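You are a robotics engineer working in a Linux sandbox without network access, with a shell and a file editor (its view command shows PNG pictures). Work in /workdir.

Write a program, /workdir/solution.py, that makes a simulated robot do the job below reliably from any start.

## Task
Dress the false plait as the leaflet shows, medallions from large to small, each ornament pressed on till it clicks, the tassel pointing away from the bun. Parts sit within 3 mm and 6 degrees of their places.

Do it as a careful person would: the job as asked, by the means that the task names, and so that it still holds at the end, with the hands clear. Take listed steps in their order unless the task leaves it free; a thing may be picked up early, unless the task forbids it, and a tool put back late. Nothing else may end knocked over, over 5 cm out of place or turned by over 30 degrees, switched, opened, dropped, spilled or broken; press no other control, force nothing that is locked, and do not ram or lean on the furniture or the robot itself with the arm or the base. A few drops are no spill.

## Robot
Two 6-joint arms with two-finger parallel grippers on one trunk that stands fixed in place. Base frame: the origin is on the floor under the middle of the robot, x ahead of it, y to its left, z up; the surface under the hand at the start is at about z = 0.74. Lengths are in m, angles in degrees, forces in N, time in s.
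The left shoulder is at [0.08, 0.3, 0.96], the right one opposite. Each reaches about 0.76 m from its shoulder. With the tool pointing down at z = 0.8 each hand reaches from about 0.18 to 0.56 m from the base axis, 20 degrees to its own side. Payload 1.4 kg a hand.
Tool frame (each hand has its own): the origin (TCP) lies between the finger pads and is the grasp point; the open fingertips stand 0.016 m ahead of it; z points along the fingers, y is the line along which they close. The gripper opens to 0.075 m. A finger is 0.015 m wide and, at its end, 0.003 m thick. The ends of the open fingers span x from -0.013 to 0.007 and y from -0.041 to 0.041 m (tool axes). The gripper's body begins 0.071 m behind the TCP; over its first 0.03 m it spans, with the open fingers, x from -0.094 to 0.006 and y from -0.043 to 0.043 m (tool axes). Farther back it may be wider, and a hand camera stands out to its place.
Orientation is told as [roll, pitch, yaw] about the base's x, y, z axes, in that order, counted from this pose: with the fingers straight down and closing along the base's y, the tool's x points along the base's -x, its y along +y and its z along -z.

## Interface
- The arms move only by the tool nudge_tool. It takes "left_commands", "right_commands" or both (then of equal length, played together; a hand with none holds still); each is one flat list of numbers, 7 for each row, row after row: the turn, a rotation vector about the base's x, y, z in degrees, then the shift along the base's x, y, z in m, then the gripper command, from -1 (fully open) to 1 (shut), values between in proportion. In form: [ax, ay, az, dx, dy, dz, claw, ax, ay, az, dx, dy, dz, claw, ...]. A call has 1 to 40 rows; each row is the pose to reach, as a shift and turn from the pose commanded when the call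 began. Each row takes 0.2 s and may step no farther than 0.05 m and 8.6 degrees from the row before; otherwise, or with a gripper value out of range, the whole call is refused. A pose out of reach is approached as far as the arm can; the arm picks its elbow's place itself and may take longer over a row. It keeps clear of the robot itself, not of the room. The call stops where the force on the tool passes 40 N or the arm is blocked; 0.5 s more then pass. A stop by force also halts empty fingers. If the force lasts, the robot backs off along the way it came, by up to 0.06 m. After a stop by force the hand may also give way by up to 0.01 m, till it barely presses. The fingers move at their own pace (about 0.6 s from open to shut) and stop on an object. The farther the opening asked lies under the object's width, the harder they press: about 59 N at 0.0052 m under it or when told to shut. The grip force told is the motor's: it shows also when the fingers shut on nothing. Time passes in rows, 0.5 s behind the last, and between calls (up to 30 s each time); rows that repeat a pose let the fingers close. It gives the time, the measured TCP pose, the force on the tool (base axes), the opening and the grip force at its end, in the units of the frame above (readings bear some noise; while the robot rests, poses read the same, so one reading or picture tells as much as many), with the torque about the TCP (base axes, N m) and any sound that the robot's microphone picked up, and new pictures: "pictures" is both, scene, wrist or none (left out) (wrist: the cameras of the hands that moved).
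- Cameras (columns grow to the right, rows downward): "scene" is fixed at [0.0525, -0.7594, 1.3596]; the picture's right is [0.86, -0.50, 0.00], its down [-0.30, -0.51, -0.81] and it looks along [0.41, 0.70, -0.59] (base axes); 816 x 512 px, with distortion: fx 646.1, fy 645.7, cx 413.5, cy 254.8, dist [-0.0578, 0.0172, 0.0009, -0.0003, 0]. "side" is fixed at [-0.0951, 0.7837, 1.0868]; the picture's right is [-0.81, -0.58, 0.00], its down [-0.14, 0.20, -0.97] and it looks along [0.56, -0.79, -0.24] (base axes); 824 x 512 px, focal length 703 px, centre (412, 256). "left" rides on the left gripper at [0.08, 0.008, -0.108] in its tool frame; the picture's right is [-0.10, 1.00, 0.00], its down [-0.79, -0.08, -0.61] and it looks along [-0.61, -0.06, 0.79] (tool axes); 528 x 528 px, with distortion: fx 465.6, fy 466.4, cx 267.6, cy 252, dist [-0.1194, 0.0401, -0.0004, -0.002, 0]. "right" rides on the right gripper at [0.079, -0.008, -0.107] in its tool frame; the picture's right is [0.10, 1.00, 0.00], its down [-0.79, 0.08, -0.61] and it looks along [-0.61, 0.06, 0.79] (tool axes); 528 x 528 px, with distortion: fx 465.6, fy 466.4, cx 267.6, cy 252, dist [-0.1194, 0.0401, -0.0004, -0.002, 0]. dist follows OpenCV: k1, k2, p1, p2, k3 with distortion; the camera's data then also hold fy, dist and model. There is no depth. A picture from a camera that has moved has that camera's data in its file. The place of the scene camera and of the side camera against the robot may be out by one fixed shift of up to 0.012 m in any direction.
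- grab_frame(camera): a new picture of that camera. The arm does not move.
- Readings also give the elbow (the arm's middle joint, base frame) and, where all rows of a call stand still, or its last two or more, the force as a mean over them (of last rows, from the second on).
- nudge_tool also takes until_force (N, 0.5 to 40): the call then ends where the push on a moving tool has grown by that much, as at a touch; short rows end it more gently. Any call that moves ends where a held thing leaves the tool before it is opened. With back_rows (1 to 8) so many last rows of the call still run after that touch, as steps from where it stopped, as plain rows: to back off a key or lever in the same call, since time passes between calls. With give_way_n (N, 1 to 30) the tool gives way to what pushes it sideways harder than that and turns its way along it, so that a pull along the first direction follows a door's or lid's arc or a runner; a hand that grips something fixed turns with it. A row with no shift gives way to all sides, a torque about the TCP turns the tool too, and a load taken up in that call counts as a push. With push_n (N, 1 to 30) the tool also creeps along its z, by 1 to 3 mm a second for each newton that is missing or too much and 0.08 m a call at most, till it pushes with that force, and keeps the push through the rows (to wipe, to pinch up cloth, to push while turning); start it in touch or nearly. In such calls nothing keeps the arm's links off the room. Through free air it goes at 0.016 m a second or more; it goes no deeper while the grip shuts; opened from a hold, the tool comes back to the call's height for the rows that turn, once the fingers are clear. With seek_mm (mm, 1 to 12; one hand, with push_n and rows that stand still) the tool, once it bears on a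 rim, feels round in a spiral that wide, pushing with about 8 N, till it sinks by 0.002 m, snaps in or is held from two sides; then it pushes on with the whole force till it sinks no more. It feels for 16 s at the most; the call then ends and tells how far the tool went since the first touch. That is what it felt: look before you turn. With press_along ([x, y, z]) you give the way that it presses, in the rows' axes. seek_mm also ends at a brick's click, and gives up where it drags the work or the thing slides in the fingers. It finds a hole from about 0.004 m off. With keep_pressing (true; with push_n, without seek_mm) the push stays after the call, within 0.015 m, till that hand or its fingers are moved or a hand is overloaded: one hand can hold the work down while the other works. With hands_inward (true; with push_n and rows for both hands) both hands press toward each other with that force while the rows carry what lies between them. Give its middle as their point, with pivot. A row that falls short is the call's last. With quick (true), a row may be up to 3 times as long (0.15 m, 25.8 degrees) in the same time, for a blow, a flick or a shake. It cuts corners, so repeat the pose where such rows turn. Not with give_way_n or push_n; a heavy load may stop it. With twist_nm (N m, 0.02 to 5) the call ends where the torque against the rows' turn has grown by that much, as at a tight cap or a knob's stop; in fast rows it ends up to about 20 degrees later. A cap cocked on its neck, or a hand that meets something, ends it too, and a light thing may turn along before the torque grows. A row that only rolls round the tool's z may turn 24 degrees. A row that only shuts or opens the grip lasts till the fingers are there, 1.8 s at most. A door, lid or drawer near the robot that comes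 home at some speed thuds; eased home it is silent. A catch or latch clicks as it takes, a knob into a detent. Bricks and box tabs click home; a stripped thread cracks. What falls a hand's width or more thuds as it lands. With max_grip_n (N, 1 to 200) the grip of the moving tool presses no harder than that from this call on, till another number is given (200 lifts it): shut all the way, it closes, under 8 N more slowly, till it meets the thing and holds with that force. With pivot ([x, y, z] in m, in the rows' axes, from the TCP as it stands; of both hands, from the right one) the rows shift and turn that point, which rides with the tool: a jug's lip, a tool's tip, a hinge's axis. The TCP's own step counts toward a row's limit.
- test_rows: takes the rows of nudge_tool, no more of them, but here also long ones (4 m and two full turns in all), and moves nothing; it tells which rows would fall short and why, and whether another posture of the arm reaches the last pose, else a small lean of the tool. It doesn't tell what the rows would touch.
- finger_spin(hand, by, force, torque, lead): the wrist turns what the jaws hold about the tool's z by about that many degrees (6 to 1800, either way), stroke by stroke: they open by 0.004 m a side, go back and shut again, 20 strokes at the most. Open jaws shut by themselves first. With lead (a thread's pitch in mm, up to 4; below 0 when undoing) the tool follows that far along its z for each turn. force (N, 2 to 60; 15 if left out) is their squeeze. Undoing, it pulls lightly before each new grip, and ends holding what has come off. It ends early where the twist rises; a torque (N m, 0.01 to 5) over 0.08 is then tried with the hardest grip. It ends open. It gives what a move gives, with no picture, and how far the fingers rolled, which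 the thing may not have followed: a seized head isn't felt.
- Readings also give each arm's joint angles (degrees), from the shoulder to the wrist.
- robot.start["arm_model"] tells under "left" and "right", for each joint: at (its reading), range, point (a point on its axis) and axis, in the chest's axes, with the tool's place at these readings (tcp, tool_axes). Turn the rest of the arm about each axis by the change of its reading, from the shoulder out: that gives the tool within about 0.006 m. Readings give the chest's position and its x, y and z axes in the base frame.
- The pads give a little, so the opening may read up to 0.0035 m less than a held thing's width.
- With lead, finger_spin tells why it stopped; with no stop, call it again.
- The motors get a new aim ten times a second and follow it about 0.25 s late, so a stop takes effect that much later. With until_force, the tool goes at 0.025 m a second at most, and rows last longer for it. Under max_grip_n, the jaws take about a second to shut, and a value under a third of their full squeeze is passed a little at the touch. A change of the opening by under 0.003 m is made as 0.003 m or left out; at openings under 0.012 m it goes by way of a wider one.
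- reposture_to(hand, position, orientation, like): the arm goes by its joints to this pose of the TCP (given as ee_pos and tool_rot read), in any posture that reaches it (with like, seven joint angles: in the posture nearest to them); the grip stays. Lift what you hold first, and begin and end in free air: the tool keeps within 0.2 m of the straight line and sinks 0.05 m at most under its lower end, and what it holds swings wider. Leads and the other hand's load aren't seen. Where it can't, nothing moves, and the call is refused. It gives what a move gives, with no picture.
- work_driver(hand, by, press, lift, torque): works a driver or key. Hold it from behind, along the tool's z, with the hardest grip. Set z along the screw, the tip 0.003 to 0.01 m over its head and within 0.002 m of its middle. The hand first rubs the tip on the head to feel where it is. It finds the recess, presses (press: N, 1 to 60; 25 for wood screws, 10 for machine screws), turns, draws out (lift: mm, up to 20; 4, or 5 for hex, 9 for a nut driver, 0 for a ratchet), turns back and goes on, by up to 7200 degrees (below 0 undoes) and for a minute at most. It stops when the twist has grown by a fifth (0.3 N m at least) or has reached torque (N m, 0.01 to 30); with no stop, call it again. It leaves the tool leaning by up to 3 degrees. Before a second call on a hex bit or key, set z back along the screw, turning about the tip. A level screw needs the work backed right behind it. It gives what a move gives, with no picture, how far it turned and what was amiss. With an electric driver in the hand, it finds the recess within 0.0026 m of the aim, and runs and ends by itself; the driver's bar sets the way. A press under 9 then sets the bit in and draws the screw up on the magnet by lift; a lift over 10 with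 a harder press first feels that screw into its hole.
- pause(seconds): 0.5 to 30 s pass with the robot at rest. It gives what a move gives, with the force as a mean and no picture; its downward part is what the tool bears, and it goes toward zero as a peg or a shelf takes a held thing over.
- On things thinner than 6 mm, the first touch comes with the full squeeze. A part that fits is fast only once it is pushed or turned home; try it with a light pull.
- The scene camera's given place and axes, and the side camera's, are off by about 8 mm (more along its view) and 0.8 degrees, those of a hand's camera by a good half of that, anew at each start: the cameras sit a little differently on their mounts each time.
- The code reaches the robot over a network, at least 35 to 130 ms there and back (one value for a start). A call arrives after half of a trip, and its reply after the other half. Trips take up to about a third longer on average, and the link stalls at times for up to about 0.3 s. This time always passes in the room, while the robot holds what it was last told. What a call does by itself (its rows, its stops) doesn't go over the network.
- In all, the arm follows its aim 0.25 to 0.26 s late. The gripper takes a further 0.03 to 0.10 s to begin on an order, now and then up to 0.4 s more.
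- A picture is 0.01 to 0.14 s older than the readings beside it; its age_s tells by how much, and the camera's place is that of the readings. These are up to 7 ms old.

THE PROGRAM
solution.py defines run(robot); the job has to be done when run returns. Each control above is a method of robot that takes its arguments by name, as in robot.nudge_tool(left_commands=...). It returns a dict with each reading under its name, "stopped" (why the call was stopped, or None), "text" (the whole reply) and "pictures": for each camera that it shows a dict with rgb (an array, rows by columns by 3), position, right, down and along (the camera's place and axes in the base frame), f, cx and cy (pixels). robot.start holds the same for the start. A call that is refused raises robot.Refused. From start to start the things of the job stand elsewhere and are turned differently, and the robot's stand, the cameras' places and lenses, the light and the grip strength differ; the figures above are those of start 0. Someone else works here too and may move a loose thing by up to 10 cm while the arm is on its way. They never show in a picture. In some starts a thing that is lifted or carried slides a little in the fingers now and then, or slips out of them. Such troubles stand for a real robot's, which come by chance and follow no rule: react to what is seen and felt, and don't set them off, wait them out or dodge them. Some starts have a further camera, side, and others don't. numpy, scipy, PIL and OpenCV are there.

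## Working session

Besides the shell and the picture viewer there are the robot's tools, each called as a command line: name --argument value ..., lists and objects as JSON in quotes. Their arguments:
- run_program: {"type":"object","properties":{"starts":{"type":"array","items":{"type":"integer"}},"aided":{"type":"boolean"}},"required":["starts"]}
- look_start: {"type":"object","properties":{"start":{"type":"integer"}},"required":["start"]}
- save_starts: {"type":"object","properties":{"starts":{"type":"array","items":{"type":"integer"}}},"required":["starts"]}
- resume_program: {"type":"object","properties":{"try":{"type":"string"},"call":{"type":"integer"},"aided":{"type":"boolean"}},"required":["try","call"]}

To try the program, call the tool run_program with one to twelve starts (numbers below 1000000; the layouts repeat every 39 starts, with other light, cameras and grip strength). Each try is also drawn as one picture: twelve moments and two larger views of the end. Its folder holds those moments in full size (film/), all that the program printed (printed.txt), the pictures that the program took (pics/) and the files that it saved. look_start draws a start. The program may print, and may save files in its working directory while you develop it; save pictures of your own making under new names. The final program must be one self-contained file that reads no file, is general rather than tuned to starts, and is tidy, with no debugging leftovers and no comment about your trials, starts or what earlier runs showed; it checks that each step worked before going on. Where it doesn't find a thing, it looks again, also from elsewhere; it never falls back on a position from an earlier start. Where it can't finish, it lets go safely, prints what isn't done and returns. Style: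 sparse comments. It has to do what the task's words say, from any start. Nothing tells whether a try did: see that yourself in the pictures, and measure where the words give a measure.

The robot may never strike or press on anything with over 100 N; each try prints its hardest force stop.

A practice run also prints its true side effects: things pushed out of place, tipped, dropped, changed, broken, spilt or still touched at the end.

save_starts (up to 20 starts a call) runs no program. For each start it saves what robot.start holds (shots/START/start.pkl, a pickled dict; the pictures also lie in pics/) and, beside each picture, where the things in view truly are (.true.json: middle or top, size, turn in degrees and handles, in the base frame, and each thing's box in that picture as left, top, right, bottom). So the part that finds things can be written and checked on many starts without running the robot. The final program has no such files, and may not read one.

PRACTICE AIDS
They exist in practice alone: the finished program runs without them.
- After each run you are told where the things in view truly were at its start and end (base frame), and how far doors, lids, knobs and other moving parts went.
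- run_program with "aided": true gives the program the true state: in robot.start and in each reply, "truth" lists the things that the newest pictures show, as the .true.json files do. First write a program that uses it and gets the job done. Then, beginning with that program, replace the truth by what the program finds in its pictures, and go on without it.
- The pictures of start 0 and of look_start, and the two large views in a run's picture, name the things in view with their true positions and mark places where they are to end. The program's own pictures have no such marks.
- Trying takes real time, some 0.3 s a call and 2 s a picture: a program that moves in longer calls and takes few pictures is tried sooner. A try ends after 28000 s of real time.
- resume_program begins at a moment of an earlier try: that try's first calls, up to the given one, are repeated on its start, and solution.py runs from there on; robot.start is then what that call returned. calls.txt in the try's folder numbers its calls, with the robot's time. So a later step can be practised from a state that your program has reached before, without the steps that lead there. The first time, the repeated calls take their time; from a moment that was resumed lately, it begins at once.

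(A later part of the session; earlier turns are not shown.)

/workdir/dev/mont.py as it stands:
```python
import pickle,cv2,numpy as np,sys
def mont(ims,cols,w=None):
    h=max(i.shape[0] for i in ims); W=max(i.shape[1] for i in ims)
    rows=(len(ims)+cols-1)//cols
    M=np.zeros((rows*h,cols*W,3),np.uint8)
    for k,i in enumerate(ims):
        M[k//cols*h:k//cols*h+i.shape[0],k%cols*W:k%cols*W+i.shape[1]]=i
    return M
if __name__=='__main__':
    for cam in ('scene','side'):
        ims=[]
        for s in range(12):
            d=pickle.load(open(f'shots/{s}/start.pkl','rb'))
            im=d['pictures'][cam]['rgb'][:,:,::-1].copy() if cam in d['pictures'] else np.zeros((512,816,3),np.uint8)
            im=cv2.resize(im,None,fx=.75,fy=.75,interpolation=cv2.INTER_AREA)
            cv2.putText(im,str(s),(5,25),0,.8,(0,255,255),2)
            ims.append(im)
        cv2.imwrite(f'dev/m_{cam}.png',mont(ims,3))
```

View /workdir/dev/m_scene.png

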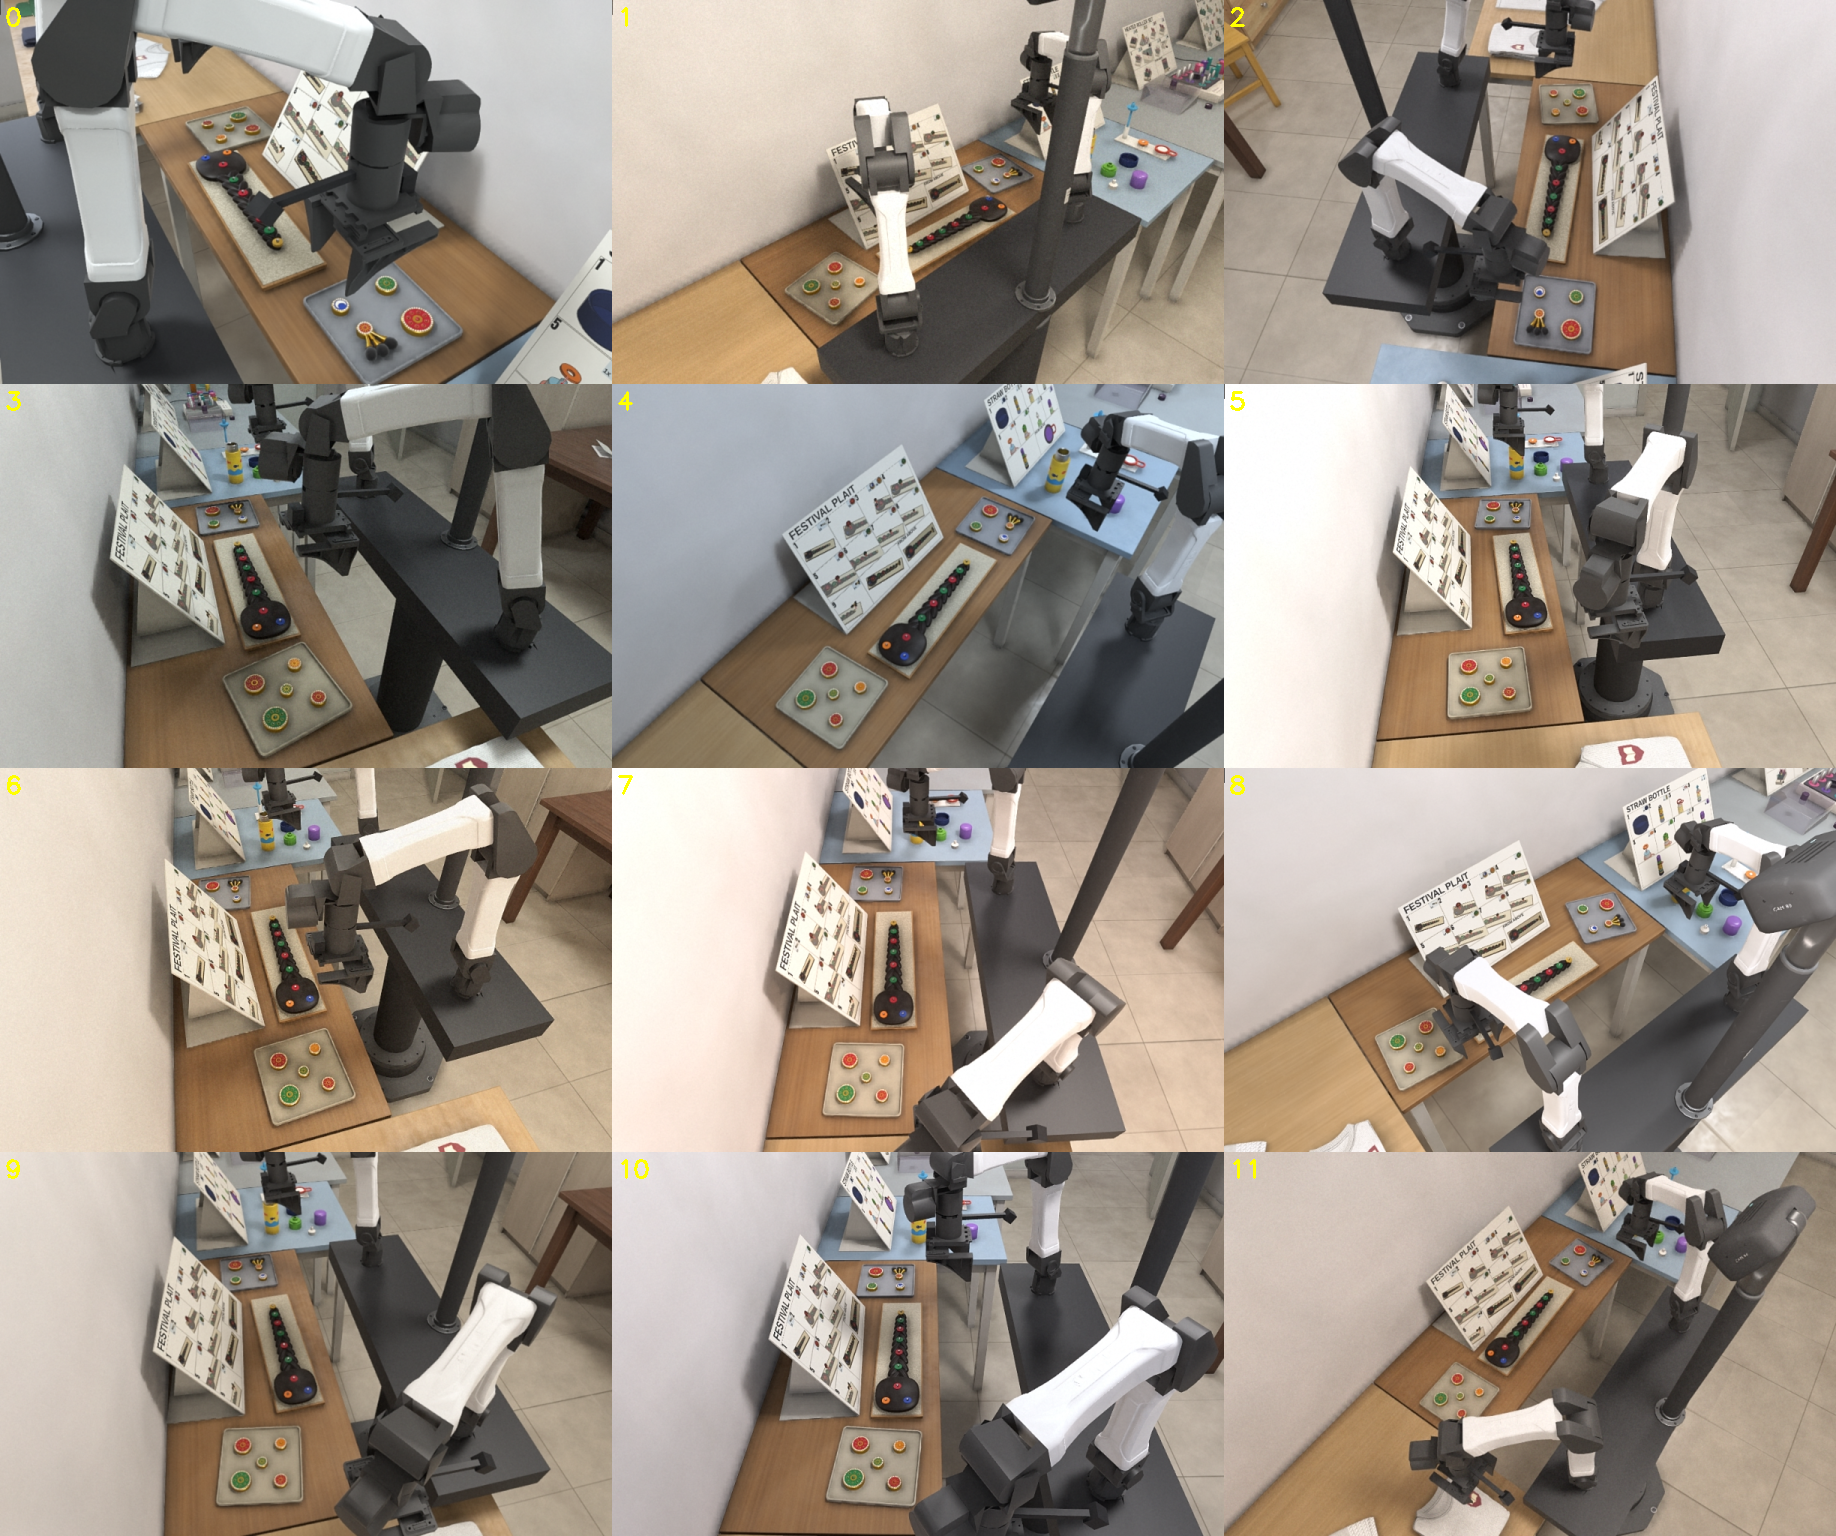

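```bash
cd /workdir && cat > dev/tab.py <<'E'
import json,pickle,numpy as np,glob
def things(s):
    out={}
    for f in glob.glob(f'shots/{s}/pics/*.true.json'):
        for x in json.load(open(f))['things']:
            out[(x['name'],tuple(x['centre']) if 'centre' in x else 0)]=x
    return list(out.values())
if __name__=='__main__':
  for s in range(40):
    t=things(s)
    d=pickle.load(open(f'shots/{s}/start.pkl','rb'))
    g=lambda n:[(x['centre'][:2],x['yaw']) for x in t if n in x['name']]
    print(s,'plait',g('false plait'),'leaf',g('leaflet'),'trays',sorted(g('jewellery tray'),key=lambda a:-a[0][1]),'tassel',g('tassel'), len(d['pictures']))
  print()
  for s in range(40):
    t=things(s)
    d=pickle.load(open(f'shots/{s}/start.pkl','rb'))
    print(s,' '.join(f"{x['name'].split()[0][:3]}{int(round(x['size'][0]*1000))}:{x['centre'][0]:.2f},{x['centre'][1]:.2f}" for x in sorted(t,key=lambda x:(-x['size'][0],x['name'])) if any(k in x['name'] for k in ('medallion','ornament','head','tassel'))), np.round(d['left_ee_pos'],2), np.round(d['right_ee_pos'],2))
  names=set()
  for s in range(40):
    for x in things(s): names.add((x['name'],tuple(x.get('size',()))))
  print(sorted(names))
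E
python3 dev/tab.py
```

```text
0 plait [([0.355, 0.006], -93.0)] leaf [([0.572, -0.026], -90.0)] trays [([0.458, 0.339], -89.0), ([0.421, -0.355], -90.0)] tassel [([0.381, -0.388], -90.0)] 4
1 plait [([0.321, -0.107], 86.0)] leaf [([0.528, -0.1], -90.0)] trays [([0.377, 0.255], -80.0), ([0.438, -0.459], -100.0)] tassel [([0.392, -0.484], -100.0)] 4
2 plait [([0.421, -0.013], -94.0)] leaf [([0.627, 0.019], -87.0)] trays [([0.434, 0.362], -81.0), ([0.456, -0.37], -91.0)] tassel [([0.416, -0.402], -91.0)] 4
3 plait [([0.45, -0.147], -89.0)] leaf [([0.639, -0.172], -91.0)] trays [([0.458, 0.199], -78.0), ([0.451, -0.504], -92.0)] tassel [([0.41, -0.536], -92.0)] 4
4 plait [([0.513, -0.16], -88.0)] leaf [] trays [([0.564, 0.189], -86.0), ([0.534, -0.509], -87.0)] tassel [([0.496, -0.544], -87.0)] 4
5 plait [([0.357, 0.052], -87.0)] leaf [] trays [([0.383, -0.302], -97.0)] tassel [([0.339, -0.33], -97.0)] 4
6 plait [([0.43, -0.011], -89.0)] leaf [] trays [([0.463, 0.353], -86.0), ([0.572, -0.363], -98.0)] tassel [([0.527, -0.391], -98.0)] 4
7 plait [([0.405, -0.094], -90.0)] leaf [] trays [([0.471, -0.465], -93.0)] tassel [([0.43, -0.496], -93.0)] 4
8 plait [([0.491, 0.061], -91.0)] leaf [] trays [([0.529, 0.416], -97.0), ([0.571, -0.3], -110.0)] tassel [([0.522, -0.317], -110.0)] 4
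9 plait [([0.376, -0.103], -87.0)] leaf [] trays [([0.482, 0.243], -99.0), ([0.44, -0.473], -90.0)] tassel [([0.4, -0.506], -90.0)] 4
10 plait [([0.461, -0.156], -89.0)] leaf [([0.659, -0.147], -86.0)] trays [([0.495, 0.188], -94.0)] tassel [([0.481, -0.539], -90.0)] 4
11 plait [([0.512, -0.091], -89.0)] leaf [] trays [([0.51, -0.452], -97.0)] tassel [([0.467, -0.48], -97.0)] 4
12 plait [([0.442, -0.038], -94.0)] leaf [] trays [([0.471, -0.382], -90.0)] tassel [([0.431, -0.415], -90.0)] 4
13 plait [([0.315, -0.092], -86.0)] leaf [([0.522, -0.119], -94.0)] trays [([0.327, 0.255], -90.0), ([0.351, -0.468], -94.0)] tassel [([0.309, -0.498], -94.0)] 4
14 plait [([0.316, -0.002], -91.0)] leaf [([0.533, 0.015], -90.0), ([0.467, -0.76], -90.0)] trays [([0.325, 0.355], -86.0), ([0.347, -0.367], -92.0)] tassel [([0.306, -0.398], -92.0)] 4
15 plait [([0.443, -0.042], -92.0)] leaf [([0.693, -0.059], -87.0)] trays [([0.542, 0.319], -91.0)] tassel [([0.592, -0.442], -91.0)] 4
16 plait [([0.474, -0.099], -91.0)] leaf [] trays [([0.506, 0.246], -93.0), ([0.543, -0.439], -89.0)] tassel [([0.503, -0.472], -89.0)] 4
17 plait [([0.466, -0.058], -87.0)] leaf [] trays [([0.491, 0.301], -84.0), ([0.564, -0.424], -91.0)] tassel [([0.523, -0.456], -91.0)] 4
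18 plait [([0.395, -0.01], -88.0)] leaf [] trays [([0.497, -0.347], -90.0)] tassel [([0.457, -0.38], -90.0)] 4
19 plait [([0.415, 0.002], -94.0)] leaf [] trays [([0.479, 0.367], -93.0), ([0.48, -0.36], -96.0)] tassel [([0.437, -0.388], -96.0)] 4
20 plait [([0.501, -0.102], -88.0)] leaf [] trays [([0.472, 0.247], -91.0), ([0.494, -0.462], -84.0)] tassel [([0.458, -0.499], -84.0)] 4
21 plait [([0.444, 0.008], -96.0)] leaf [] trays [([0.498, 0.37], -87.0), ([0.558, -0.369], -90.0)] tassel [([0.518, -0.402], -90.0)] 4
22 plait [([0.309, -0.038], -85.0)] leaf [([0.52, -0.062], -93.0)] trays [([0.374, 0.315], -86.0), ([0.392, -0.406], -79.0)] tassel [([0.359, -0.446], -79.0)] 4
23 plait [([0.415, -0.011], -91.0)] leaf [] trays [([0.431, -0.364], -79.0)] tassel [([0.397, -0.404], -79.0)] 4
24 plait [([0.415, -0.063], -94.0)] leaf [] trays [([0.475, 0.308], -94.0), ([0.508, -0.408], -82.0)] tassel [([0.473, -0.447], -82.0)] 4
25 plait [([0.329, -0.06], -84.0)] leaf [([0.531, -0.033], -89.0)] trays [([0.37, 0.324], -91.0), ([0.417, -0.419], -89.0)] tassel [([0.378, -0.453], -89.0)] 4
26 plait [([0.504, -0.062], -90.0)] leaf [] trays [] tassel [([0.534, -0.43], -90.0)] 4
27 plait [([0.385, 0.012], -85.0)] leaf [] trays [([0.389, -0.363], -85.0)] tassel [([0.353, -0.4], -85.0)] 4
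28 plait [([0.459, -0.044], -93.0)] leaf [] trays [([0.54, 0.32], -85.0), ([0.503, -0.415], -85.0)] tassel [([0.466, -0.451], -85.0)] 4
29 plait [([0.361, -0.098], -85.0)] leaf [] trays [([0.487, -0.453], -94.0)] tassel [([0.445, -0.483], -94.0)] 4
30 plait [([0.419, 0.054], -84.0)] leaf [] trays [] tassel [([0.511, -0.34], -92.0)] 4
31 plait [([0.493, 0.009], -93.0)] leaf [] trays [] tassel [([0.48, -0.379], -89.0)] 4
32 plait [([0.484, 0.036], -92.0)] leaf [] trays [([0.485, -0.324], -93.0)] tassel [([0.444, -0.355], -93.0)] 4
33 plait [([0.409, 0.062], -89.0)] leaf [] trays [([0.489, 0.411], -98.0), ([0.541, -0.274], -88.0)] tassel [([0.502, -0.308], -88.0)] 4
34 plait [([0.503, 0.064], -89.0)] leaf [] trays [] tassel [([0.492, -0.311], -102.0)] 4
35 plait [([0.426, -0.008], -94.0)] leaf [] trays [([0.564, 0.354], -101.0), ([0.548, -0.357], -86.0)] tassel [([0.511, -0.393], -86.0)] 4
36 plait [([0.493, -0.063], -86.0)] leaf [] trays [([0.486, -0.422], -95.0)] tassel [([0.444, -0.451], -95.0)] 4
37 plait [([0.433, 0.044], -90.0)] leaf [] trays [] tassel [([0.502, -0.348], -91.0)] 4
38 plait [([0.413, -0.047], -95.0)] leaf [] trays [([0.458, 0.313], -80.0), ([0.416, -0.386], -91.0)] tassel [([0.376, -0.419], -91.0)] 4
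39 plait [([0.355, 0.006], -93.0)] leaf [] trays [([0.457, 0.34], -89.0), ([0.421, -0.355], -90.0)] tassel [([0.381, -0.388], -90.0)] 4

0 pla68:0.38,-0.39 lar50:0.46,-0.40 lar46:0.50,0.38 lar41:0.50,0.30 med36:0.47,-0.31 sma31:0.41,0.38 moo29:0.37,-0.31 sun29:0.41,0.29 sma26:0.46,0.34 [0.35 0.31 0.96] [ 0.3  -0.4   0.96]
1 pla68:0.39,-0.48 lar50:0.47,-0.51 lar46:0.41,0.30 lar41:0.43,0.22 med36:0.49,-0.42 sma31:0.33,0.29 moo29:0.40,-0.41 sun29:0.34,0.20 sma26:0.37,0.26 [0.31 0.11 0.96] [ 0.27 -0.46  1.  ]
2 pla68:0.42,-0.40 lar50:0.49,-0.41 lar46:0.47,0.41 lar41:0.48,0.33 med36:0.50,-0.33 sma31:0.38,0.40 moo29:0.41,-0.32 sun29:0.40,0.31 sma26:0.43,0.36 [0.34 0.25 1.  ] [ 0.3  -0.4   0.96]
3 pla68:0.41,-0.54 lar50:0.49,-0.55 lar46:0.49,0.25 lar41:0.51,0.17 med36:0.50,-0.46 sma31:0.41,0.23 moo29:0.41,-0.46 sun29:0.42,0.14 sma26:0.46,0.20 [0.32 0.1  0.96] [ 0.25 -0.47  0.96]
4 pla68:0.50,-0.54 lar50:0.58,-0.55 lar46:0.60,0.23 lar41:0.61,0.15 med36:0.58,-0.46 sma31:0.52,0.23 moo29:0.48,-0.47 sun29:0.52,0.14 sma26:0.56,0.19 [0.27 0.45 0.96] [ 0.25 -0.47  0.96]
5 pla68:0.34,-0.33 lar50:0.42,-0.35 lar46:0.50,0.46 lar41:0.50,0.37 med36:0.43,-0.26 sma31:0.41,0.46 moo29:0.34,-0.25 sun29:0.41,0.37 sma26:0.45,0.41 [0.17 0.53 1.01] [ 0.31 -0.36  0.96]
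6 pla68:0.53,-0.39 lar50:0.61,-0.41 lar46:0.50,0.40 lar41:0.51,0.31 med36:0.62,-0.33 sma31:0.41,0.39 moo29:0.53,-0.31 sun29:0.42,0.30 sma26:0.46,0.35 [0.32 0.27 0.96] [ 0.29 -0.41  0.96]
7 pla68:0.43,-0.50 lar50:0.51,-0.51 lar46:0.52,0.30 lar41:0.51,0.21 med36:0.52,-0.42 sma31:0.43,0.30 moo29:0.43,-0.42 sun29:0.42,0.21 sma26:0.47,0.26 [0.25 0.48 0.96] [ 0.28 -0.45  0.96]
8 pla68:0.52,-0.32 lar50:0.59,-0.35 lar46:0.57,0.45 lar41:0.57,0.37 med36:0.63,-0.27 sma31:0.49,0.47 moo29:0.54,-0.24 sun29:0.48,0.38 sma26:0.53,0.42 [0.32 0.33 0.98] [ 0.3  -0.39  0.96]
9 pla68:0.40,-0.51 lar50:0.48,-0.51 lar46:0.53,0.28 lar41:0.52,0.19 med36:0.48,-0.43 sma31:0.45,0.29 moo29:0.39,-0.43 sun29:0.43,0.21 sma26:0.48,0.24 [0.25 0.47 0.96] [ 0.27 -0.45  1.  ]
10 pla68:0.48,-0.54 lar50:0.56,-0.55 lar46:0.54,0.23 lar41:0.54,0.14 med36:0.57,-0.46 sma31:0.45,0.24 moo29:0.47,-0.46 sun29:0.45,0.15 sma26:0.49,0.19 [0.27 0.45 0.96] [ 0.29 -0.16  1.02]
11 pla68:0.47,-0.48 lar50:0.55,-0.50 lar46:0.57,0.31 lar41:0.57,0.23 med36:0.56,-0.41 sma31:0.48,0.31 moo29:0.47,-0.40 sun29:0.48,0.22 sma26:0.52,0.27 [0.25 0.48 0.96] [ 0.27 -0.44  0.96]
12 pla68:0.43,-0.41 lar50:0.51,-0.42 lar46:0.53,0.36 lar41:0.53,0.28 med36:0.52,-0.34 sma31:0.44,0.36 moo29:0.42,-0.34 sun29:0.44,0.28 sma26:0.48,0.32 [0.27 0.57 0.96] [ 0.29 -0.42  0.96]
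13 pla68:0.31,-0.50 lar50:0.39,-0.51 lar46:0.37,0.30 lar41:0.37,0.21 med36:0.40,-0.43 sma31:0.28,0.30 moo29:0.31,-0.42 sun29:0.28,0.21 sma26:0.32,0.26 [0.36 0.24 0.96] [ 0.27 -0.44  0.96]
14 pla68:0.31,-0.40 lar50:0.39,-0.41 lar46:0.36,0.40 lar41:0.37,0.32 med36:0.39,-0.32 sma31:0.28,0.40 moo29:0.30,-0.32 sun29:0.28,0.31 sma26:0.32,0.35 [0.29 0.27 1.03] [ 0.3  -0.38  0.96]
15 pla68:0.59,-0.44 lar50:0.67,-0.45 lar46:0.58,0.36 lar41:0.58,0.28 med36:0.68,-0.36 sma31:0.50,0.36 moo29:0.59,-0.36 sun29:0.50,0.28 sma26:0.54,0.32 [0.23 0.5  0.96] [ 0.27 -0.04  0.96]
16 pla68:0.50,-0.47 lar50:0.58,-0.48 lar46:0.55,0.28 lar41:0.55,0.20 med36:0.59,-0.39 sma31:0.46,0.29 moo29:0.49,-0.40 sun29:0.46,0.20 sma26:0.50,0.25 [0.25 0.48 1.01] [ 0.27 -0.45  0.96]
17 pla68:0.52,-0.46 lar50:0.60,-0.46 lar46:0.53,0.35 lar41:0.54,0.26 med36:0.61,-0.38 sma31:0.44,0.34 moo29:0.52,-0.38 sun29:0.45,0.25 sma26:0.49,0.30 [0.32 0.23 0.99] [ 0.28 -0.43  1.  ]
18 pla68:0.46,-0.38 lar50:0.54,-0.39 lar46:0.57,0.41 lar41:0.58,0.33 med36:0.54,-0.30 sma31:0.48,0.41 moo29:0.45,-0.30 sun29:0.49,0.32 sma26:0.53,0.37 [0.21 0.51 0.96] [ 0.3  -0.4   0.96]
19 pla68:0.44,-0.39 lar50:0.52,-0.40 lar46:0.52,0.41 lar41:0.52,0.32 med36:0.53,-0.32 sma31:0.44,0.41 moo29:0.44,-0.31 sun29:0.43,0.33 sma26:0.48,0.37 [0.31 0.31 0.99] [ 0.3  -0.4   0.96]
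20 pla68:0.46,-0.50 lar50:0.54,-0.50 lar46:0.52,0.29 lar41:0.52,0.20 med36:0.54,-0.41 sma31:0.43,0.29 moo29:0.44,-0.42 sun29:0.43,0.20 sma26:0.47,0.25 [0.34 0.2  0.96] [ 0.27 -0.45  0.96]
21 pla68:0.52,-0.40 lar50:0.60,-0.41 lar46:0.54,0.41 lar41:0.54,0.33 med36:0.60,-0.33 sma31:0.45,0.41 moo29:0.51,-0.32 sun29:0.46,0.32 sma26:0.49,0.37 [0.26 0.59 0.96] [ 0.3  -0.4   0.96]
22 pla68:0.36,-0.45 lar50:0.44,-0.44 lar46:0.41,0.36 lar41:0.42,0.28 med36:0.43,-0.35 sma31:0.33,0.36 moo29:0.34,-0.37 sun29:0.33,0.27 sma26:0.37,0.32 [0.32 0.24 0.96] [ 0.29 -0.4   0.96]
23 pla68:0.40,-0.40 lar50:0.48,-0.40 lar46:0.58,0.39 lar41:0.57,0.31 med36:0.47,-0.31 sma31:0.49,0.41 moo29:0.38,-0.33 sun29:0.48,0.32 sma26:0.53,0.36 [0.21 0.51 0.96] [ 0.29 -0.41  0.96]
24 pla68:0.47,-0.45 lar50:0.55,-0.44 lar46:0.52,0.35 lar41:0.52,0.26 med36:0.55,-0.36 sma31:0.43,0.35 moo29:0.46,-0.37 sun29:0.43,0.27 sma26:0.47,0.31 [0.23 0.5  0.96] [ 0.29 -0.43  1.  ]
25 pla68:0.38,-0.45 lar50:0.46,-0.46 lar46:0.41,0.36 lar41:0.41,0.28 med36:0.46,-0.37 sma31:0.33,0.37 moo29:0.37,-0.38 sun29:0.32,0.28 sma26:0.37,0.32 [0.31 0.24 1.  ] [ 0.29 -0.41  0.96]
26 pla68:0.53,-0.43 lar50:0.61,-0.44 lar46:0.57,0.35 lar41:0.56,0.27 med36:0.62,-0.35 sma31:0.48,0.36 moo29:0.53,-0.35 sun29:0.47,0.28 sma26:0.52,0.32 [0.23 0.5  0.96] [ 0.28 -0.43  0.99]
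27 pla68:0.35,-0.40 lar50:0.43,-0.40 lar46:0.52,0.41 lar41:0.52,0.33 med36:0.43,-0.31 sma31:0.43,0.41 moo29:0.34,-0.32 sun29:0.43,0.33 sma26:0.47,0.37 [0.24 0.6  0.96] [ 0.3  -0.39  0.96]
28 pla68:0.47,-0.45 lar50:0.55,-0.45 lar46:0.58,0.36 lar41:0.59,0.28 med36:0.54,-0.37 sma31:0.49,0.36 moo29:0.45,-0.37 sun29:0.50,0.27 sma26:0.54,0.32 [0.34 0.27 0.96] [ 0.28 -0.42  0.98]
29 pla68:0.45,-0.48 lar50:0.52,-0.50 lar46:0.53,0.29 lar41:0.53,0.21 med36:0.54,-0.41 sma31:0.45,0.29 moo29:0.44,-0.41 sun29:0.44,0.20 sma26:0.49,0.25 [0.25 0.48 0.96] [ 0.27 -0.45  0.98]
30 pla68:0.51,-0.34 lar50:0.59,-0.35 lar46:0.54,0.46 lar41:0.54,0.37 med36:0.60,-0.27 sma31:0.45,0.46 moo29:0.51,-0.26 sun29:0.45,0.37 sma26:0.49,0.41 [0.19 0.52 0.96] [ 0.3  -0.38  0.96]
31 pla68:0.48,-0.38 lar50:0.56,-0.38 lar46:0.62,0.40 lar41:0.62,0.31 med36:0.56,-0.30 sma31:0.54,0.41 moo29:0.47,-0.30 sun29:0.53,0.32 sma26:0.57,0.36 [0.26 0.58 0.96] [ 0.29 -0.41  1.  ]
32 pla68:0.44,-0.35 lar50:0.52,-0.37 lar46:0.57,0.46 lar41:0.58,0.37 med36:0.53,-0.28 sma31:0.48,0.46 moo29:0.44,-0.28 sun29:0.49,0.37 sma26:0.53,0.41 [0.24 0.6  0.96] [ 0.3  -0.39  0.98]
33 pla68:0.50,-0.31 lar50:0.58,-0.31 lar46:0.54,0.45 lar41:0.53,0.36 med36:0.58,-0.23 sma31:0.45,0.46 moo29:0.49,-0.23 sun29:0.44,0.37 sma26:0.49,0.41 [0.31 0.34 1.  ] [ 0.31 -0.37  0.96]
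34 pla68:0.49,-0.31 lar50:0.57,-0.33 lar46:0.54,0.47 lar41:0.55,0.38 med36:0.59,-0.25 sma31:0.45,0.46 moo29:0.50,-0.23 sun29:0.46,0.37 sma26:0.50,0.42 [0.19 0.52 0.98] [ 0.3  -0.38  0.96]
35 pla68:0.51,-0.39 lar50:0.59,-0.39 lar46:0.61,0.39 lar41:0.60,0.30 med36:0.59,-0.31 sma31:0.53,0.41 moo29:0.50,-0.32 sun29:0.51,0.32 sma26:0.56,0.35 [0.22 0.51 0.96] [ 0.29 -0.41  0.96]
36 pla68:0.44,-0.45 lar50:0.52,-0.47 lar46:0.62,0.35 lar41:0.62,0.27 med36:0.54,-0.38 sma31:0.54,0.36 moo29:0.44,-0.37 sun29:0.53,0.27 sma26:0.58,0.31 [0.23 0.49 0.96] [ 0.28 -0.43  0.96]
37 pla68:0.50,-0.35 lar50:0.58,-0.36 lar46:0.57,0.45 lar41:0.57,0.37 med36:0.59,-0.27 sma31:0.48,0.46 moo29:0.50,-0.27 sun29:0.48,0.37 sma26:0.53,0.41 [0.19 0.52 0.96] [ 0.3  -0.38  0.96]
38 pla68:0.38,-0.42 lar50:0.46,-0.43 lar46:0.49,0.36 lar41:0.51,0.28 med36:0.46,-0.34 sma31:0.41,0.35 moo29:0.37,-0.34 sun29:0.42,0.26 sma26:0.46,0.31 [0.36 0.28 0.96] [ 0.29 -0.42  0.96]
39 pla68:0.38,-0.39 lar50:0.46,-0.40 lar46:0.50,0.38 lar41:0.50,0.30 med36:0.47,-0.31 sma31:0.41,0.38 moo29:0.37,-0.31 sun29:0.41,0.29 sma26:0.45,0.34 [0.29 0.27 0.99] [ 0.3  -0.4   0.96]
[('bottle boot', (0.064, 0.064, 0.026)), ('bottle leaflet', (0.42, 0.193, 0.265)), ('drinking spout', (0.028, 0.028, 0.031)), ('dust cap', (0.05, 0.05, 0.048)), ('false plait', (0.44, 0.125, 0.038)), ('folded uniform t-shirt', (0.189, 0.229, 0.021)), ('jewellery tray', (0.185, 0.185, 0.011)), ('large head jewel', (0.05, 0.05, 0.011)), ('large medallion', (0.041, 0.041, 0.011)), ('large medallion', (0.046, 0.046, 0.011)), ('medium medallion', (0.036, 0.036, 0.011)), ('moon ornament', (0.029, 0.029, 0.011)), ('plait leaflet', (0.42, 0.193, 0.265)), ('plait tassel', (0.068, 0.055, 0.018)), ('school bottle', (0.056, 0.056, 0.146)), ('screw lid', (0.052, 0.052, 0.041)),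 ('small medallion', (0.026, 0.026, 0.011)), ('small medallion', (0.031, 0.031, 0.011)), ('sun ornament', (0.029, 0.029, 0.011))]
```

```bash
cd /workdir && cat > dev/base0.py <<'E'
import numpy as np, cv2, pickle, time
from scipy.spatial.transform import Rotation as Rot
R0=np.diag([-1.,1.,-1.])
def rpy(r): return Rot.from_euler('xyz',r,degrees=True).as_matrix()@R0
def tool(yaw,lean): return rpy([0,-lean,yaw])
class Arm:
    def __init__(s,robot,side,log):
        s.robot,s.side,s.log=robot,side,log
        s.r=robot.start
        s.cp=s.pos.copy(); s.cR=s.R.copy(); s.claw=-1.
    @property
    def pos(s): return np.array(s.r[s.side+'_ee_pos'],float)
    @property
    def R(s): return rpy(s.r[s.side+'_tool_rot'])
    def move(s,p=None,R=None,claw=None,step=.03,hold=1,**kw):
        p=s.cp if p is None else np.array(p,float); R=s.cR if R is None else R
        if claw is not None: s.claw=claw
        rv=Rot.from_matrix(R@s.cR.T).as_rotvec(degrees=True); d=p-s.cp
        n=int(max(1,np.ceil(np.linalg.norm(d)/step),np.ceil(np.linalg.norm(rv)/6)))
        rows=[]
        for k in list(range(1,n+1))+[n]*hold:
            rows+=[*(rv*k/n),*(d*k/n),s.claw]
        s.r=s.robot.nudge_tool(**{s.side+'_commands':[float(x) for x in rows]},**kw)
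        s.cp,s.cR=p,R
        s.log.append(dict(side=s.side,cp=p.copy(),cR=R.copy(),r=s.r))
        return s.r
E
cat dev/base0.py > solution.py; cat >> solution.py <<'E'
def run(robot):
    log=[]
    L=Arm(robot,'left',log); Rr=Arm(robot,'right',log)
    r=L.move([0.42,0.09,0.96],tool(0,40),pictures='wrist'); print(r['text']); print(r.keys())
    r=L.move([0.47,0.09,1.0],tool(0,40),pictures='wrist')
    r=L.move([0.44,0.09,0.90],tool(0,40),pictures='wrist')
    r=L.move([0.44,-0.03,0.90],tool(0,40),pictures='wrist')
    r=L.move([0.48,-0.03,0.99],tool(0,40),pictures='wrist')
    r=L.move([0.38,0.15,0.90],tool(0,0),pictures='wrist')
    r=L.move([0.39,0.15,0.82],tool(0,0),pictures='wrist')
    r=L.move([0.39,0.15,0.81],tool(0,30),pictures='wrist')
    r=L.move([0.39,0.03,0.81],tool(0,30),pictures='wrist')
    r=L.move([0.39,0.30,0.88],tool(0,0),pictures='wrist')
    r=Rr.move([0.42,-0.14,0.96],tool(0,40),pictures='wrist')
    r=Rr.move([0.47,-0.14,1.0],tool(0,40),pictures='wrist')
    r=Rr.move([0.44,-0.14,0.90],tool(0,40),pictures='wrist')
    r=Rr.move([0.38,-0.14,0.88],tool(0,0),pictures='wrist')
    r=Rr.move([0.42,-0.36,0.80],tool(0,0),pictures='both'); print(r['text'])
    r=Rr.move([0.42,-0.36,0.79],tool(0,30),pictures='wrist')
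    print(robot.test_rows(right_commands=[0,0,0,0.3,0,0,-1]))
    r=robot.grab_frame(camera='side'); print(r['text'],r.keys(),r['pictures'].keys())
    for e in log: print(e['side'],np.round(e['cp'],4),e['r'][e['side']+'_ee_pos'],e['r'][e['side']+'_tool_rot'],e['r'][e['side']+'_ft_force'],e['r'][e['side']+'_joint angles'],e['r']['time_s'],e['r']['stopped'])
    print(r.get('truth'))
    pickle.dump(log,open('log.pkl','wb'))
E
```

```text
(no output)
```

run_program --starts '[0]' --aided true

```text
start 0: the program ran to its end; ended at 31 s after 18 calls; force stops 0; side effects: none; picture: runs/004_start0/film.png
truly, at the start (base frame, m): false plait middle [0.355, 0.006, 0.759], turned -93.0 degrees; large head jewel middle [0.461, -0.395, 0.75], turned -90.0 degrees; sun ornament middle [0.414, 0.293, 0.75], turned -89.0 degrees; moon ornament middle [0.374, -0.31, 0.75], turned -90.0 degrees; large medallion middle [0.499, 0.382, 0.75], turned -89.0 degrees; large medallion middle [0.501, 0.297, 0.75], turned -89.0 degrees; medium medallion middle [0.466, -0.31, 0.75], turned -90.0 degrees; small medallion middle [0.412, 0.383, 0.75], turned -89.0 degrees; small medallion middle [0.455, 0.339, 0.75], turned -89.0 degrees; plait tassel middle [0.381, -0.388, 0.754], turned -90.0 degrees; jewellery tray middle [0.458, 0.339, 0.745], turned -89.0 degrees; jewellery tray middle [0.421, -0.355, 0.745], turned -90.0 degrees; school bottle middle [0.318, -0.63, 0.813], turned -90.0 degrees; plait leaflet middle [0.572, -0.026, 0.873], turned -90.0 degrees; folded uniform t-shirt middle [0.19, 0.655, 0.771], turned -89.0 degrees; folded uniform t-shirt middle [0.193, 0.659, 0.75], turned -91.0 degrees
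truly, at the end (base frame, m): false plait middle [0.355, 0.006, 0.759], turned -93.0 degrees; large head jewel middle [0.461, -0.395, 0.75], turned -90.0 degrees; sun ornament middle [0.414, 0.293, 0.75], turned -89.0 degrees; moon ornament middle [0.374, -0.31, 0.75], turned -90.0 degrees; large medallion middle [0.499, 0.382, 0.75], turned -89.0 degrees; large medallion middle [0.501, 0.297, 0.75], turned -89.0 degrees; medium medallion middle [0.466, -0.31, 0.75], turned -90.0 degrees; small medallion middle [0.412, 0.383, 0.75], turned -89.0 degrees; small medallion middle [0.455, 0.339, 0.75], turned -89.0 degrees; plait tassel middle [0.381, -0.388, 0.754], turned -90.0 degrees; jewellery tray middle [0.421, -0.355, 0.745], turned -90.0 degrees; jewellery tray middle [0.458, 0.339, 0.745], turned -89.0 degrees; school bottle middle [0.318, -0.63, 0.813], turned -90.0 degrees; plait leaflet middle [0.572, -0.026, 0.873], turned -90.0 degrees; bottle leaflet middle [0.517, -0.76, 0.873], turned -90.0 degrees; folded uniform t-shirt middle [0.19, 0.655, 0.771], turned -89.0 degrees
-7.7] 29.1 None
right [ 0.42 -0.36  0.79] [0.4122, -0.3583, 0.7807] [0.1, -27.0, -0.9] [4.4, 0.9, -2.3] [-10.4, 22.5, 0.0, 129.8, 1.1, 85.6, -8.5] 30.9 None
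[{'name': 'false plait', 'centre': [0.355, 0.006, 0.759], 'size': [0.44, 0.125, 0.038], 'yaw': -93.0, 'tilt': 0, 'foot_top_z': [0.74, 0.778]}, {'name': 'large head jewel', 'centre': [0.461, -0.395, 0.75], 'size': [0.05, 0.05, 0.011], 'yaw': -90.0, 'tilt': 0, 'foot_top_z': [0.745, 0.756]}, {'name': 'sun ornament', 'centre': [0.414, 0.293, 0.75], 'size': [0.029, 0.029, 0.011], 'yaw': -89.0, 'tilt': 0, 'foot_top_z': [0.745, 0.756]}, {'name': 'moon ornament', 'centre': [0.374, -0.31, 0.75], 'size': [0.029, 0.029, 0.011], 'yaw': -90.0, 'tilt': 0, 'foot_top_z': [0.745, 0.756]}, {'name': 'large medallion', 'centre': [0.499, 0.382, 0.75], 'size': [0.046, 0.046, 0.011], 'yaw': -89.0, 'tilt': 0, 'foot_top_z': [0.745, 0.756]}, {'name': 'large medallion', 'centre': [0.501, 0.297, 0.75], 'size': [0.041, 0.041, 0.011], 'yaw': -89.0, 'tilt': 0, 'foot_top_z': [0.745, 0.756]}, {'name': 'medium medallion', 'centre': [0.466, -0.31, 0.75], 'size': [0.036, 0.036, 0.011], 'yaw': -90.0, 'tilt': 0, 'foot_top_z': [0.745, 0.756]}, {'name': 'small medallion', 'centre': [0.412, 0.383, 0.75], 'size': [0.031, 0.031, 0.011], 'yaw': -89.0, 'tilt': 0, 'foot_top_z': [0.745, 0.756]}, {'name': 'small medallion', 'centre': [0.455, 0.339, 0.75], 'size': [0.026, 0.026, 0.011], 'yaw': -89.0, 'tilt': 0, 'foot_top_z': [0.745, 0.756]}, {'name': 'plait tassel', 'centre': [0.381, -0.388, 0.754], 'size': [0.068, 0.055, 0.018], 'yaw': -90.0, 'tilt': 0, 'foot_top_z': [0.745, 0.763]}, {'name': 'jewellery tray', 'centre': [0.421, -0.355, 0.745], 'size': [0.185, 0.185, 0.011], 'yaw': -90.0, 'tilt': 0, 'foot_top_z': [0.74, 0.751]}, {'name': 'jewellery tray', 'centre': [0.458, 0.339, 0.745], 'size': [0.185, 0.185, 0.011], 'yaw': -89.0, 'tilt': 0, 'foot_top_z': [0.74, 0.751]}, {'name': 'school bottle', 'centre': [0.318, -0.63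, 0.813], 'size': [0.056, 0.056, 0.146], 'yaw': -90.0, 'tilt': 0, 'foot_top_z': [0.74, 0.886]}, {'name': 'plait leaflet', 'centre': [0.572, -0.026, 0.873], 'size': [0.42, 0.193, 0.265], 'yaw': -90.0, 'tilt': 0, 'foot_top_z': [0.74, 1.005]}, {'name': 'bottle leaflet', 'centre': [0.517, -0.76, 0.873], 'size': [0.42, 0.193, 0.265], 'yaw': -90.0, 'tilt': 0, 'foot_top_z': [0.74, 1.005]}, {'name': 'folded uniform t-shirt', 'centre': [0.19, 0.655, 0.771], 'size': [0.189, 0.229, 0.021], 'yaw': -89.0, 'tilt': 0, 'foot_top_z': [0.758, 0.783]}]
```

```bash
cd /workdir/runs/004_start0 && ls . pics film; head -c 7000 printed.txt; cat calls.txt | cut -c1-200
```

```text
.:
calls.txt
film
film.png
log.pkl
pics
printed.txt
solution.py

film:
00_0s.png
01_5s.png
02_5s.png
03_11s.png
04_11s.png
05_19s.png
06_19s.png
07_24s.png
08_24s.png
09_29s.png
10_29s.png
11_31s.png

pics:
000_left.json
000_left.png
000_right.json
000_right.png
000_scene.json
000_scene.png
000_side.json
000_side.png
001_left.json
001_left.png
002_left.json
002_left.png
003_left.json
003_left.png
005_left.json
005_left.png
006_left.json
006_left.png
007_left.json
007_left.png
009_left.json
009_left.png
010_left.json
010_left.png
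011_left.json
011_left.png
012_left.json
012_left.png
014_right.json
014_right.png
015_right.json
015_right.png
016_right.json
016_right.png
018_right.json
018_right.png
019_right.json
019_right.png
019_scene.json
019_scene.png
020_right.json
020_right.png
022_side.json
022_side.png
time_s: 2.4
left_ee_pos: [0.4168, 0.0917, 0.9669]
left_tool_rot: [-0.5, -39.3, -0.8]
left_ft_force: [-1.5, 1.4, 1.1]
left_moment: [0.01, 0.1, -0.08]
left_finger_gap: 0.075
left_grip_force: 0.0
left_joint angles: [35.8, 8.9, 0.0, 103.1, 34.0, 110.9, 28.4]
left_elbow: [0.1091, 0.264, 1.2211]
right_ee_pos: [0.2964, -0.3951, 0.9592]
right_tool_rot: [0.4, 1.9, -0.9]
right_ft_force: [-0.3, -0.3, -0.3]
right_moment: [-0.05, 0.02, -0.04]
right_finger_gap: 0.075
right_grip_force: 0.2
right_joint angles: [-18.7, 7.2, 0.0, 102.0, 72.7, 90.2, -17.8]
right_elbow: [0.11, -0.3171, 1.2221]
left joints allow a turn about the tool's z of: [150.0, -90.0]
chest position: [-0.0002, 0.0001, 0.9601]
chest axes: [[1.0, 0.0, 0.0], [0.0, 1.0, 0.0], [0.0, 0.0, 1.0]]
dict_keys(['stopped', 'text', 'time_s', 'left_ee_pos', 'left_tool_rot', 'left_ft_force', 'left_moment', 'left_finger_gap', 'left_grip_force', 'left_joint angles', 'left_elbow', 'right_ee_pos', 'right_tool_rot', 'right_ft_force', 'right_moment', 'right_finger_gap', 'right_grip_force', 'right_joint angles', 'right_elbow', "left joints allow a turn about the tool's z of", 'chest position', 'chest axes', 'truth', 'pictures'])
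time_s: 29.1
left_ee_pos: [0.3893, 0.3008, 0.8836]
left_tool_rot: [0.7, -1.1, 0.7]
left_ft_force: [-4.6, -0.1, 0.0]
left_moment: [0.03, -0.07, 0.08]
left_finger_gap: 0.075
left_grip_force: 0.0
left_joint angles: [0.1, 24.2, 0.0, 97.2, 57.5, 90.8, 0.8]
left_elbow: [0.188, 0.3, 1.2011]
right_ee_pos: [0.4095, -0.362, 0.805]
right_tool_rot: [-0.7, 1.1, -1.0]
right_ft_force: [-5.3, 1.4, 0.5]
right_moment: [-0.04, 0.1, -0.09]
right_finger_gap: 0.075
right_grip_force: 0.1
right_joint angles: [-8.7, 38.1, 0.0, 95.0, 47.9, 90.8, -7.7]
right_elbow: [0.2411, -0.328, 1.168]
right joints allow a turn about the tool's z of: [130.0, -110.0]
chest position: [-0.0002, 0.0001, 0.9601]
chest axes: [[1.0, 0.0, 0.0], [0.0, 1.0, 0.0], [0.0, 0.0, 1.0]]
{'stopped': None, 'text': 'right hand would fall short: row 1 (row 1: the arm is stretched; short by 0.05 m and 0.0 degrees; no clear posture reaches the last pose from here; it does with the tool turned by [0.0, -30.0, 0.0] degrees about the base axes)', 'right hand would fall short': 'row 1 (row 1: the arm is stretched; short by 0.05 m and 0.0 degrees; no clear posture reaches the last pose from here; it does with the tool turned by [0.0, -30.0, 0.0] degrees about the base axes)', 'truth': [{'name': 'false plait', 'centre': [0.355, 0.006, 0.759], 'size': [0.44, 0.125, 0.038], 'yaw': -93.0, 'tilt': 0, 'foot_top_z': [0.74, 0.778]}, {'name': 'large head jewel', 'centre': [0.461, -0.395, 0.75], 'size': [0.05, 0.05, 0.011], 'yaw': -90.0, 'tilt': 0, 'foot_top_z': [0.745, 0.756]}, {'name': 'sun ornament', 'centre': [0.414, 0.293, 0.75], 'size': [0.029, 0.029, 0.011], 'yaw': -89.0, 'tilt': 0, 'foot_top_z': [0.745, 0.756]}, {'name': 'moon ornament', 'centre': [0.374, -0.31, 0.75], 'size': [0.029, 0.029, 0.011], 'yaw': -90.0, 'tilt': 0, 'foot_top_z': [0.745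, 0.756]}, {'name': 'large medallion', 'centre': [0.499, 0.382, 0.75], 'size': [0.046, 0.046, 0.011], 'yaw': -89.0, 'tilt': 0, 'foot_top_z': [0.745, 0.756]}, {'name': 'large medallion', 'centre': [0.501, 0.297, 0.75], 'size': [0.041, 0.041, 0.011], 'yaw': -89.0, 'tilt': 0, 'foot_top_z': [0.745, 0.756]}, {'name': 'medium medallion', 'centre': [0.466, -0.31, 0.75], 'size': [0.036, 0.036, 0.011], 'yaw': -90.0, 'tilt': 0, 'foot_top_z': [0.745, 0.756]}, {'name': 'small medallion', 'centre': [0.412, 0.383, 0.75], 'size': [0.031, 0.031, 0.011], 'yaw': -89.0, 'tilt': 0, 'foot_top_z': [0.745, 0.756]}, {'name': 'small medallion', 'centre': [0.455, 0.339, 0.75], 'size': [0.026, 0.026, 0.011], 'yaw': -89.0, 'tilt': 0, 'foot_top_z': [0.745, 0.756]}, {'name': 'plait tassel', 'centre': [0.381, -0.388, 0.754], 'size': [0.068, 0.055, 0.018], 'yaw': -90.0, 'tilt': 0, 'foot_top_z': [0.745, 0.763]}, {'name': 'jewellery tray', 'centre': [0.421, -0.355, 0.745], 'size': [0.185, 0.185, 0.011], 'yaw': -90.0, 'tilt': 0, 'foot_top_z': [0.74, 0.751]}, {'name': 'jewellery tray', 'centre': [0.458, 0.339, 0.745], 'size': [0.185, 0.185, 0.011], 'yaw': -89.0, 'tilt': 0, 'foot_top_z': [0.74, 0.751]}, {'name': 'school bottle', 'centre': [0.318, -0.63, 0.813], 'size': [0.056, 0.056, 0.146], 'yaw': -90.0, 'tilt': 0, 'foot_top_z': [0.74, 0.886]}, {'name': 'plait leaflet', 'centre': [0.572, -0.026, 0.873], 'size': [0.42, 0.193, 0.265], 'yaw': -90.0, 'tilt': 0, 'foot_top_z': [0.74, 1.005]}, {'name': 'bottle leaflet', 'centre': [0.517, -0.76, 0.873], 'size': [0.42, 0.193, 0.265], 'yaw': -90.0, 'tilt': 0, 'foot_top_z': [0.74, 1.005]}, {'name': 'folded uniform t-shirt', 'centre': [0.19, 0.655, 0.771], 'size': [0.189, 0.229, 0.021], 'yaw': -89.0, 'tilt': 0, 'foot_top_z': [0.758, 0.783]}], 'pictures': {}}
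taken dict_keys(['stopped', 'text', 'taken', 'truth', 'pictures']) dict_keys(['side'])
left [0.42 0.09 0.96] [0.4168, 0.0917, 0.9669] [-0.5, -39.3, -0.8] [-1.5, 1.4, 1.1] [35.8, 8.9, 0.0, 103.1, 34.0, 110.9, 28.4] 2.4 None
left [0.47 0.09 1.  ] [0.4708, 0.0875, 1.0073] [-1.2, -41.8, 1.5] [-5.8, 3.6, -2.6] [32.4, 17.0, 0.0, 85.1, 40.7, 110.7, 26.4] 3.9 None
left [0.44 0.09 0.9 ] [0.443, 0.0928, 0.9033] [0.6, -39.6, -0.6] [1.4, 0.2, 1.8] [33.8, 17.0, 0.0, 108.1, 20.4, 111.0, 26.8] 5.5 None
left [ 0.44 -0.03  0.9 ] [0.4387, -0.0311, 0.9073] [-1.7, -40.5, -0.1] [-4.8, 6.5, -1.7] [47.0, 32.4, 0.0, 84.5, 31.6, 117.0, 38.5] 7.0 None
left [ 0.48 -0.03  0.99] [0.4772, -0.0339, 1.0024] [-2.3, -41.8, 1.9] [-7.1, 6.9, -4.3] [44.2, 38.8, 0.0, 53.2, 54.6, 116.9, 37.0] 8.7 None
left [0.38 0.15 0.9 ] [0.3842, 0.1497, 0.8916] [1.0, -0.2, 0.7] [6.1, -3.3, -0.1] [22.6, 30.2, 0.0, 86.5, 63.6, 91.0, 23.3] 11.1 None
left [0.39 0.15 0.82] [0.3908, 0.15, 0.8286] [0.6, -0.9, 0.3] [-0.8, -1.6, 1.4] [22.2, 35.2, 0.0, 93.4, 50.8, 90.9, 22.5] 12.5 None
left [0.39 0.15 0.81] [0.3851, 0.1532, 0.8011] [0.6, -27.3, -0.8] [5.2, -1.6, -2.2] [27.2, 19.7, 0.0, 127.2, 8.6, 102.3, 23.8] 14.3 None
left [0.39 0.03 0.81] [0.3915, 0.027, 0.816] [-1.7, -30.5, -0.1] [-2.9, 4.4, 0.6] [43.2, 29.8, 0.0, 107.8, 18.1, 109.0, 38.6] 15.9 None
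left [0.39 0.3  0.88] [0.3893, 0.3007, 0.883] [0.8, -1.5, 1.0] [-5.9, 0.0, -2.1] [0.1, 23.9, 0.0, 97.7, 56.9, 90.8, 1.1] 18.7 None
right [ 0.42 -0.14  0.96] [0.4162, -0.1436, 0.962] [-0.2, -38.8, 1.5] [-0.5, -0.8, 0.4] [28.4, 3.1, 0.0, 110.8, 30.6, 106.7, 21.6] 21.5 None
right [ 0.47 -0.14  1.  ] [0.4707, -0.1386, 1.0045] [1.2, -41.9, -1.5] [-5.9, -0.8, -2.7] [25.7, 11.0, 0.0, 93.7, 36.3, 106.7, 20.8] 22.9 None
right [ 0.44 -0.14  0.9 ] [0.4406, -0.1441, 0.9045] [-0.6, -39.4, 0.5] [1.4, -0.6, 1.8] [26.9, 11.0, 0.0, 115.7, 17.1, 106.9, 21.0] 24.5 None
right [ 0.38 -0.14  0.88] [0.3811, -0.1401, 0.8811] [-0.3, -1.7, 1.0] [-6.2, -2.6, -1.0] [24.2, 29.4, 0.0, 89.8, 59.3, 90.9, 23.1] 26.7 None
right [ 0.42 -0.36  0.8 ] [0.4095, -0.362, 0.805] [-0.7, 1.1, -1.0] [-5.3, 1.4, 0.5] [-8.7, 38.1, 0.0, 95.0, 47.9, 90.8, -7.7] 29.1 None
right [ 0.42 -0.36  0.79] [0.4122, -0.3583, 0.7807] [0.1, -27.0, -0.9] [4.4, 0.1 2.4 s nudge_tool
2 3.9 s nudge_tool
3 5.5 s nudge_tool
4 7.0 s nudge_tool
5 8.7 s nudge_tool
6 11.1 s nudge_tool
7 12.5 s nudge_tool
8 14.3 s nudge_tool
9 15.9 s nudge_tool
10 18.7 s nudge_tool
11 21.5 s nudge_tool
12 22.9 s nudge_tool
13 24.5 s nudge_tool
14 26.7 s nudge_tool
15 29.1 s nudge_tool
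16 30.9 s nudge_tool
17 31.0 s test_rows
18 31.1 s grab_frame
```

```bash
cd /workdir && python3 -c "
import sys;sys.path.insert(0,'dev')
from mont import *
log=pickle.load(open('runs/004_start0/log.pkl','rb'))
ims=[e['r']['pictures'][e['side']]['rgb'][::-1,::-1,::-1].copy() for e in log]
cv2.imwrite('dev/a.png',mont([ims[i] for i in (0,1,2,3,4,10,11,12)],4))
cv2.imwrite('dev/b.png',mont([ims[i] for i in (5,6,7,8,9,13,14,15)],4))
"
```

```text
(no output)
```

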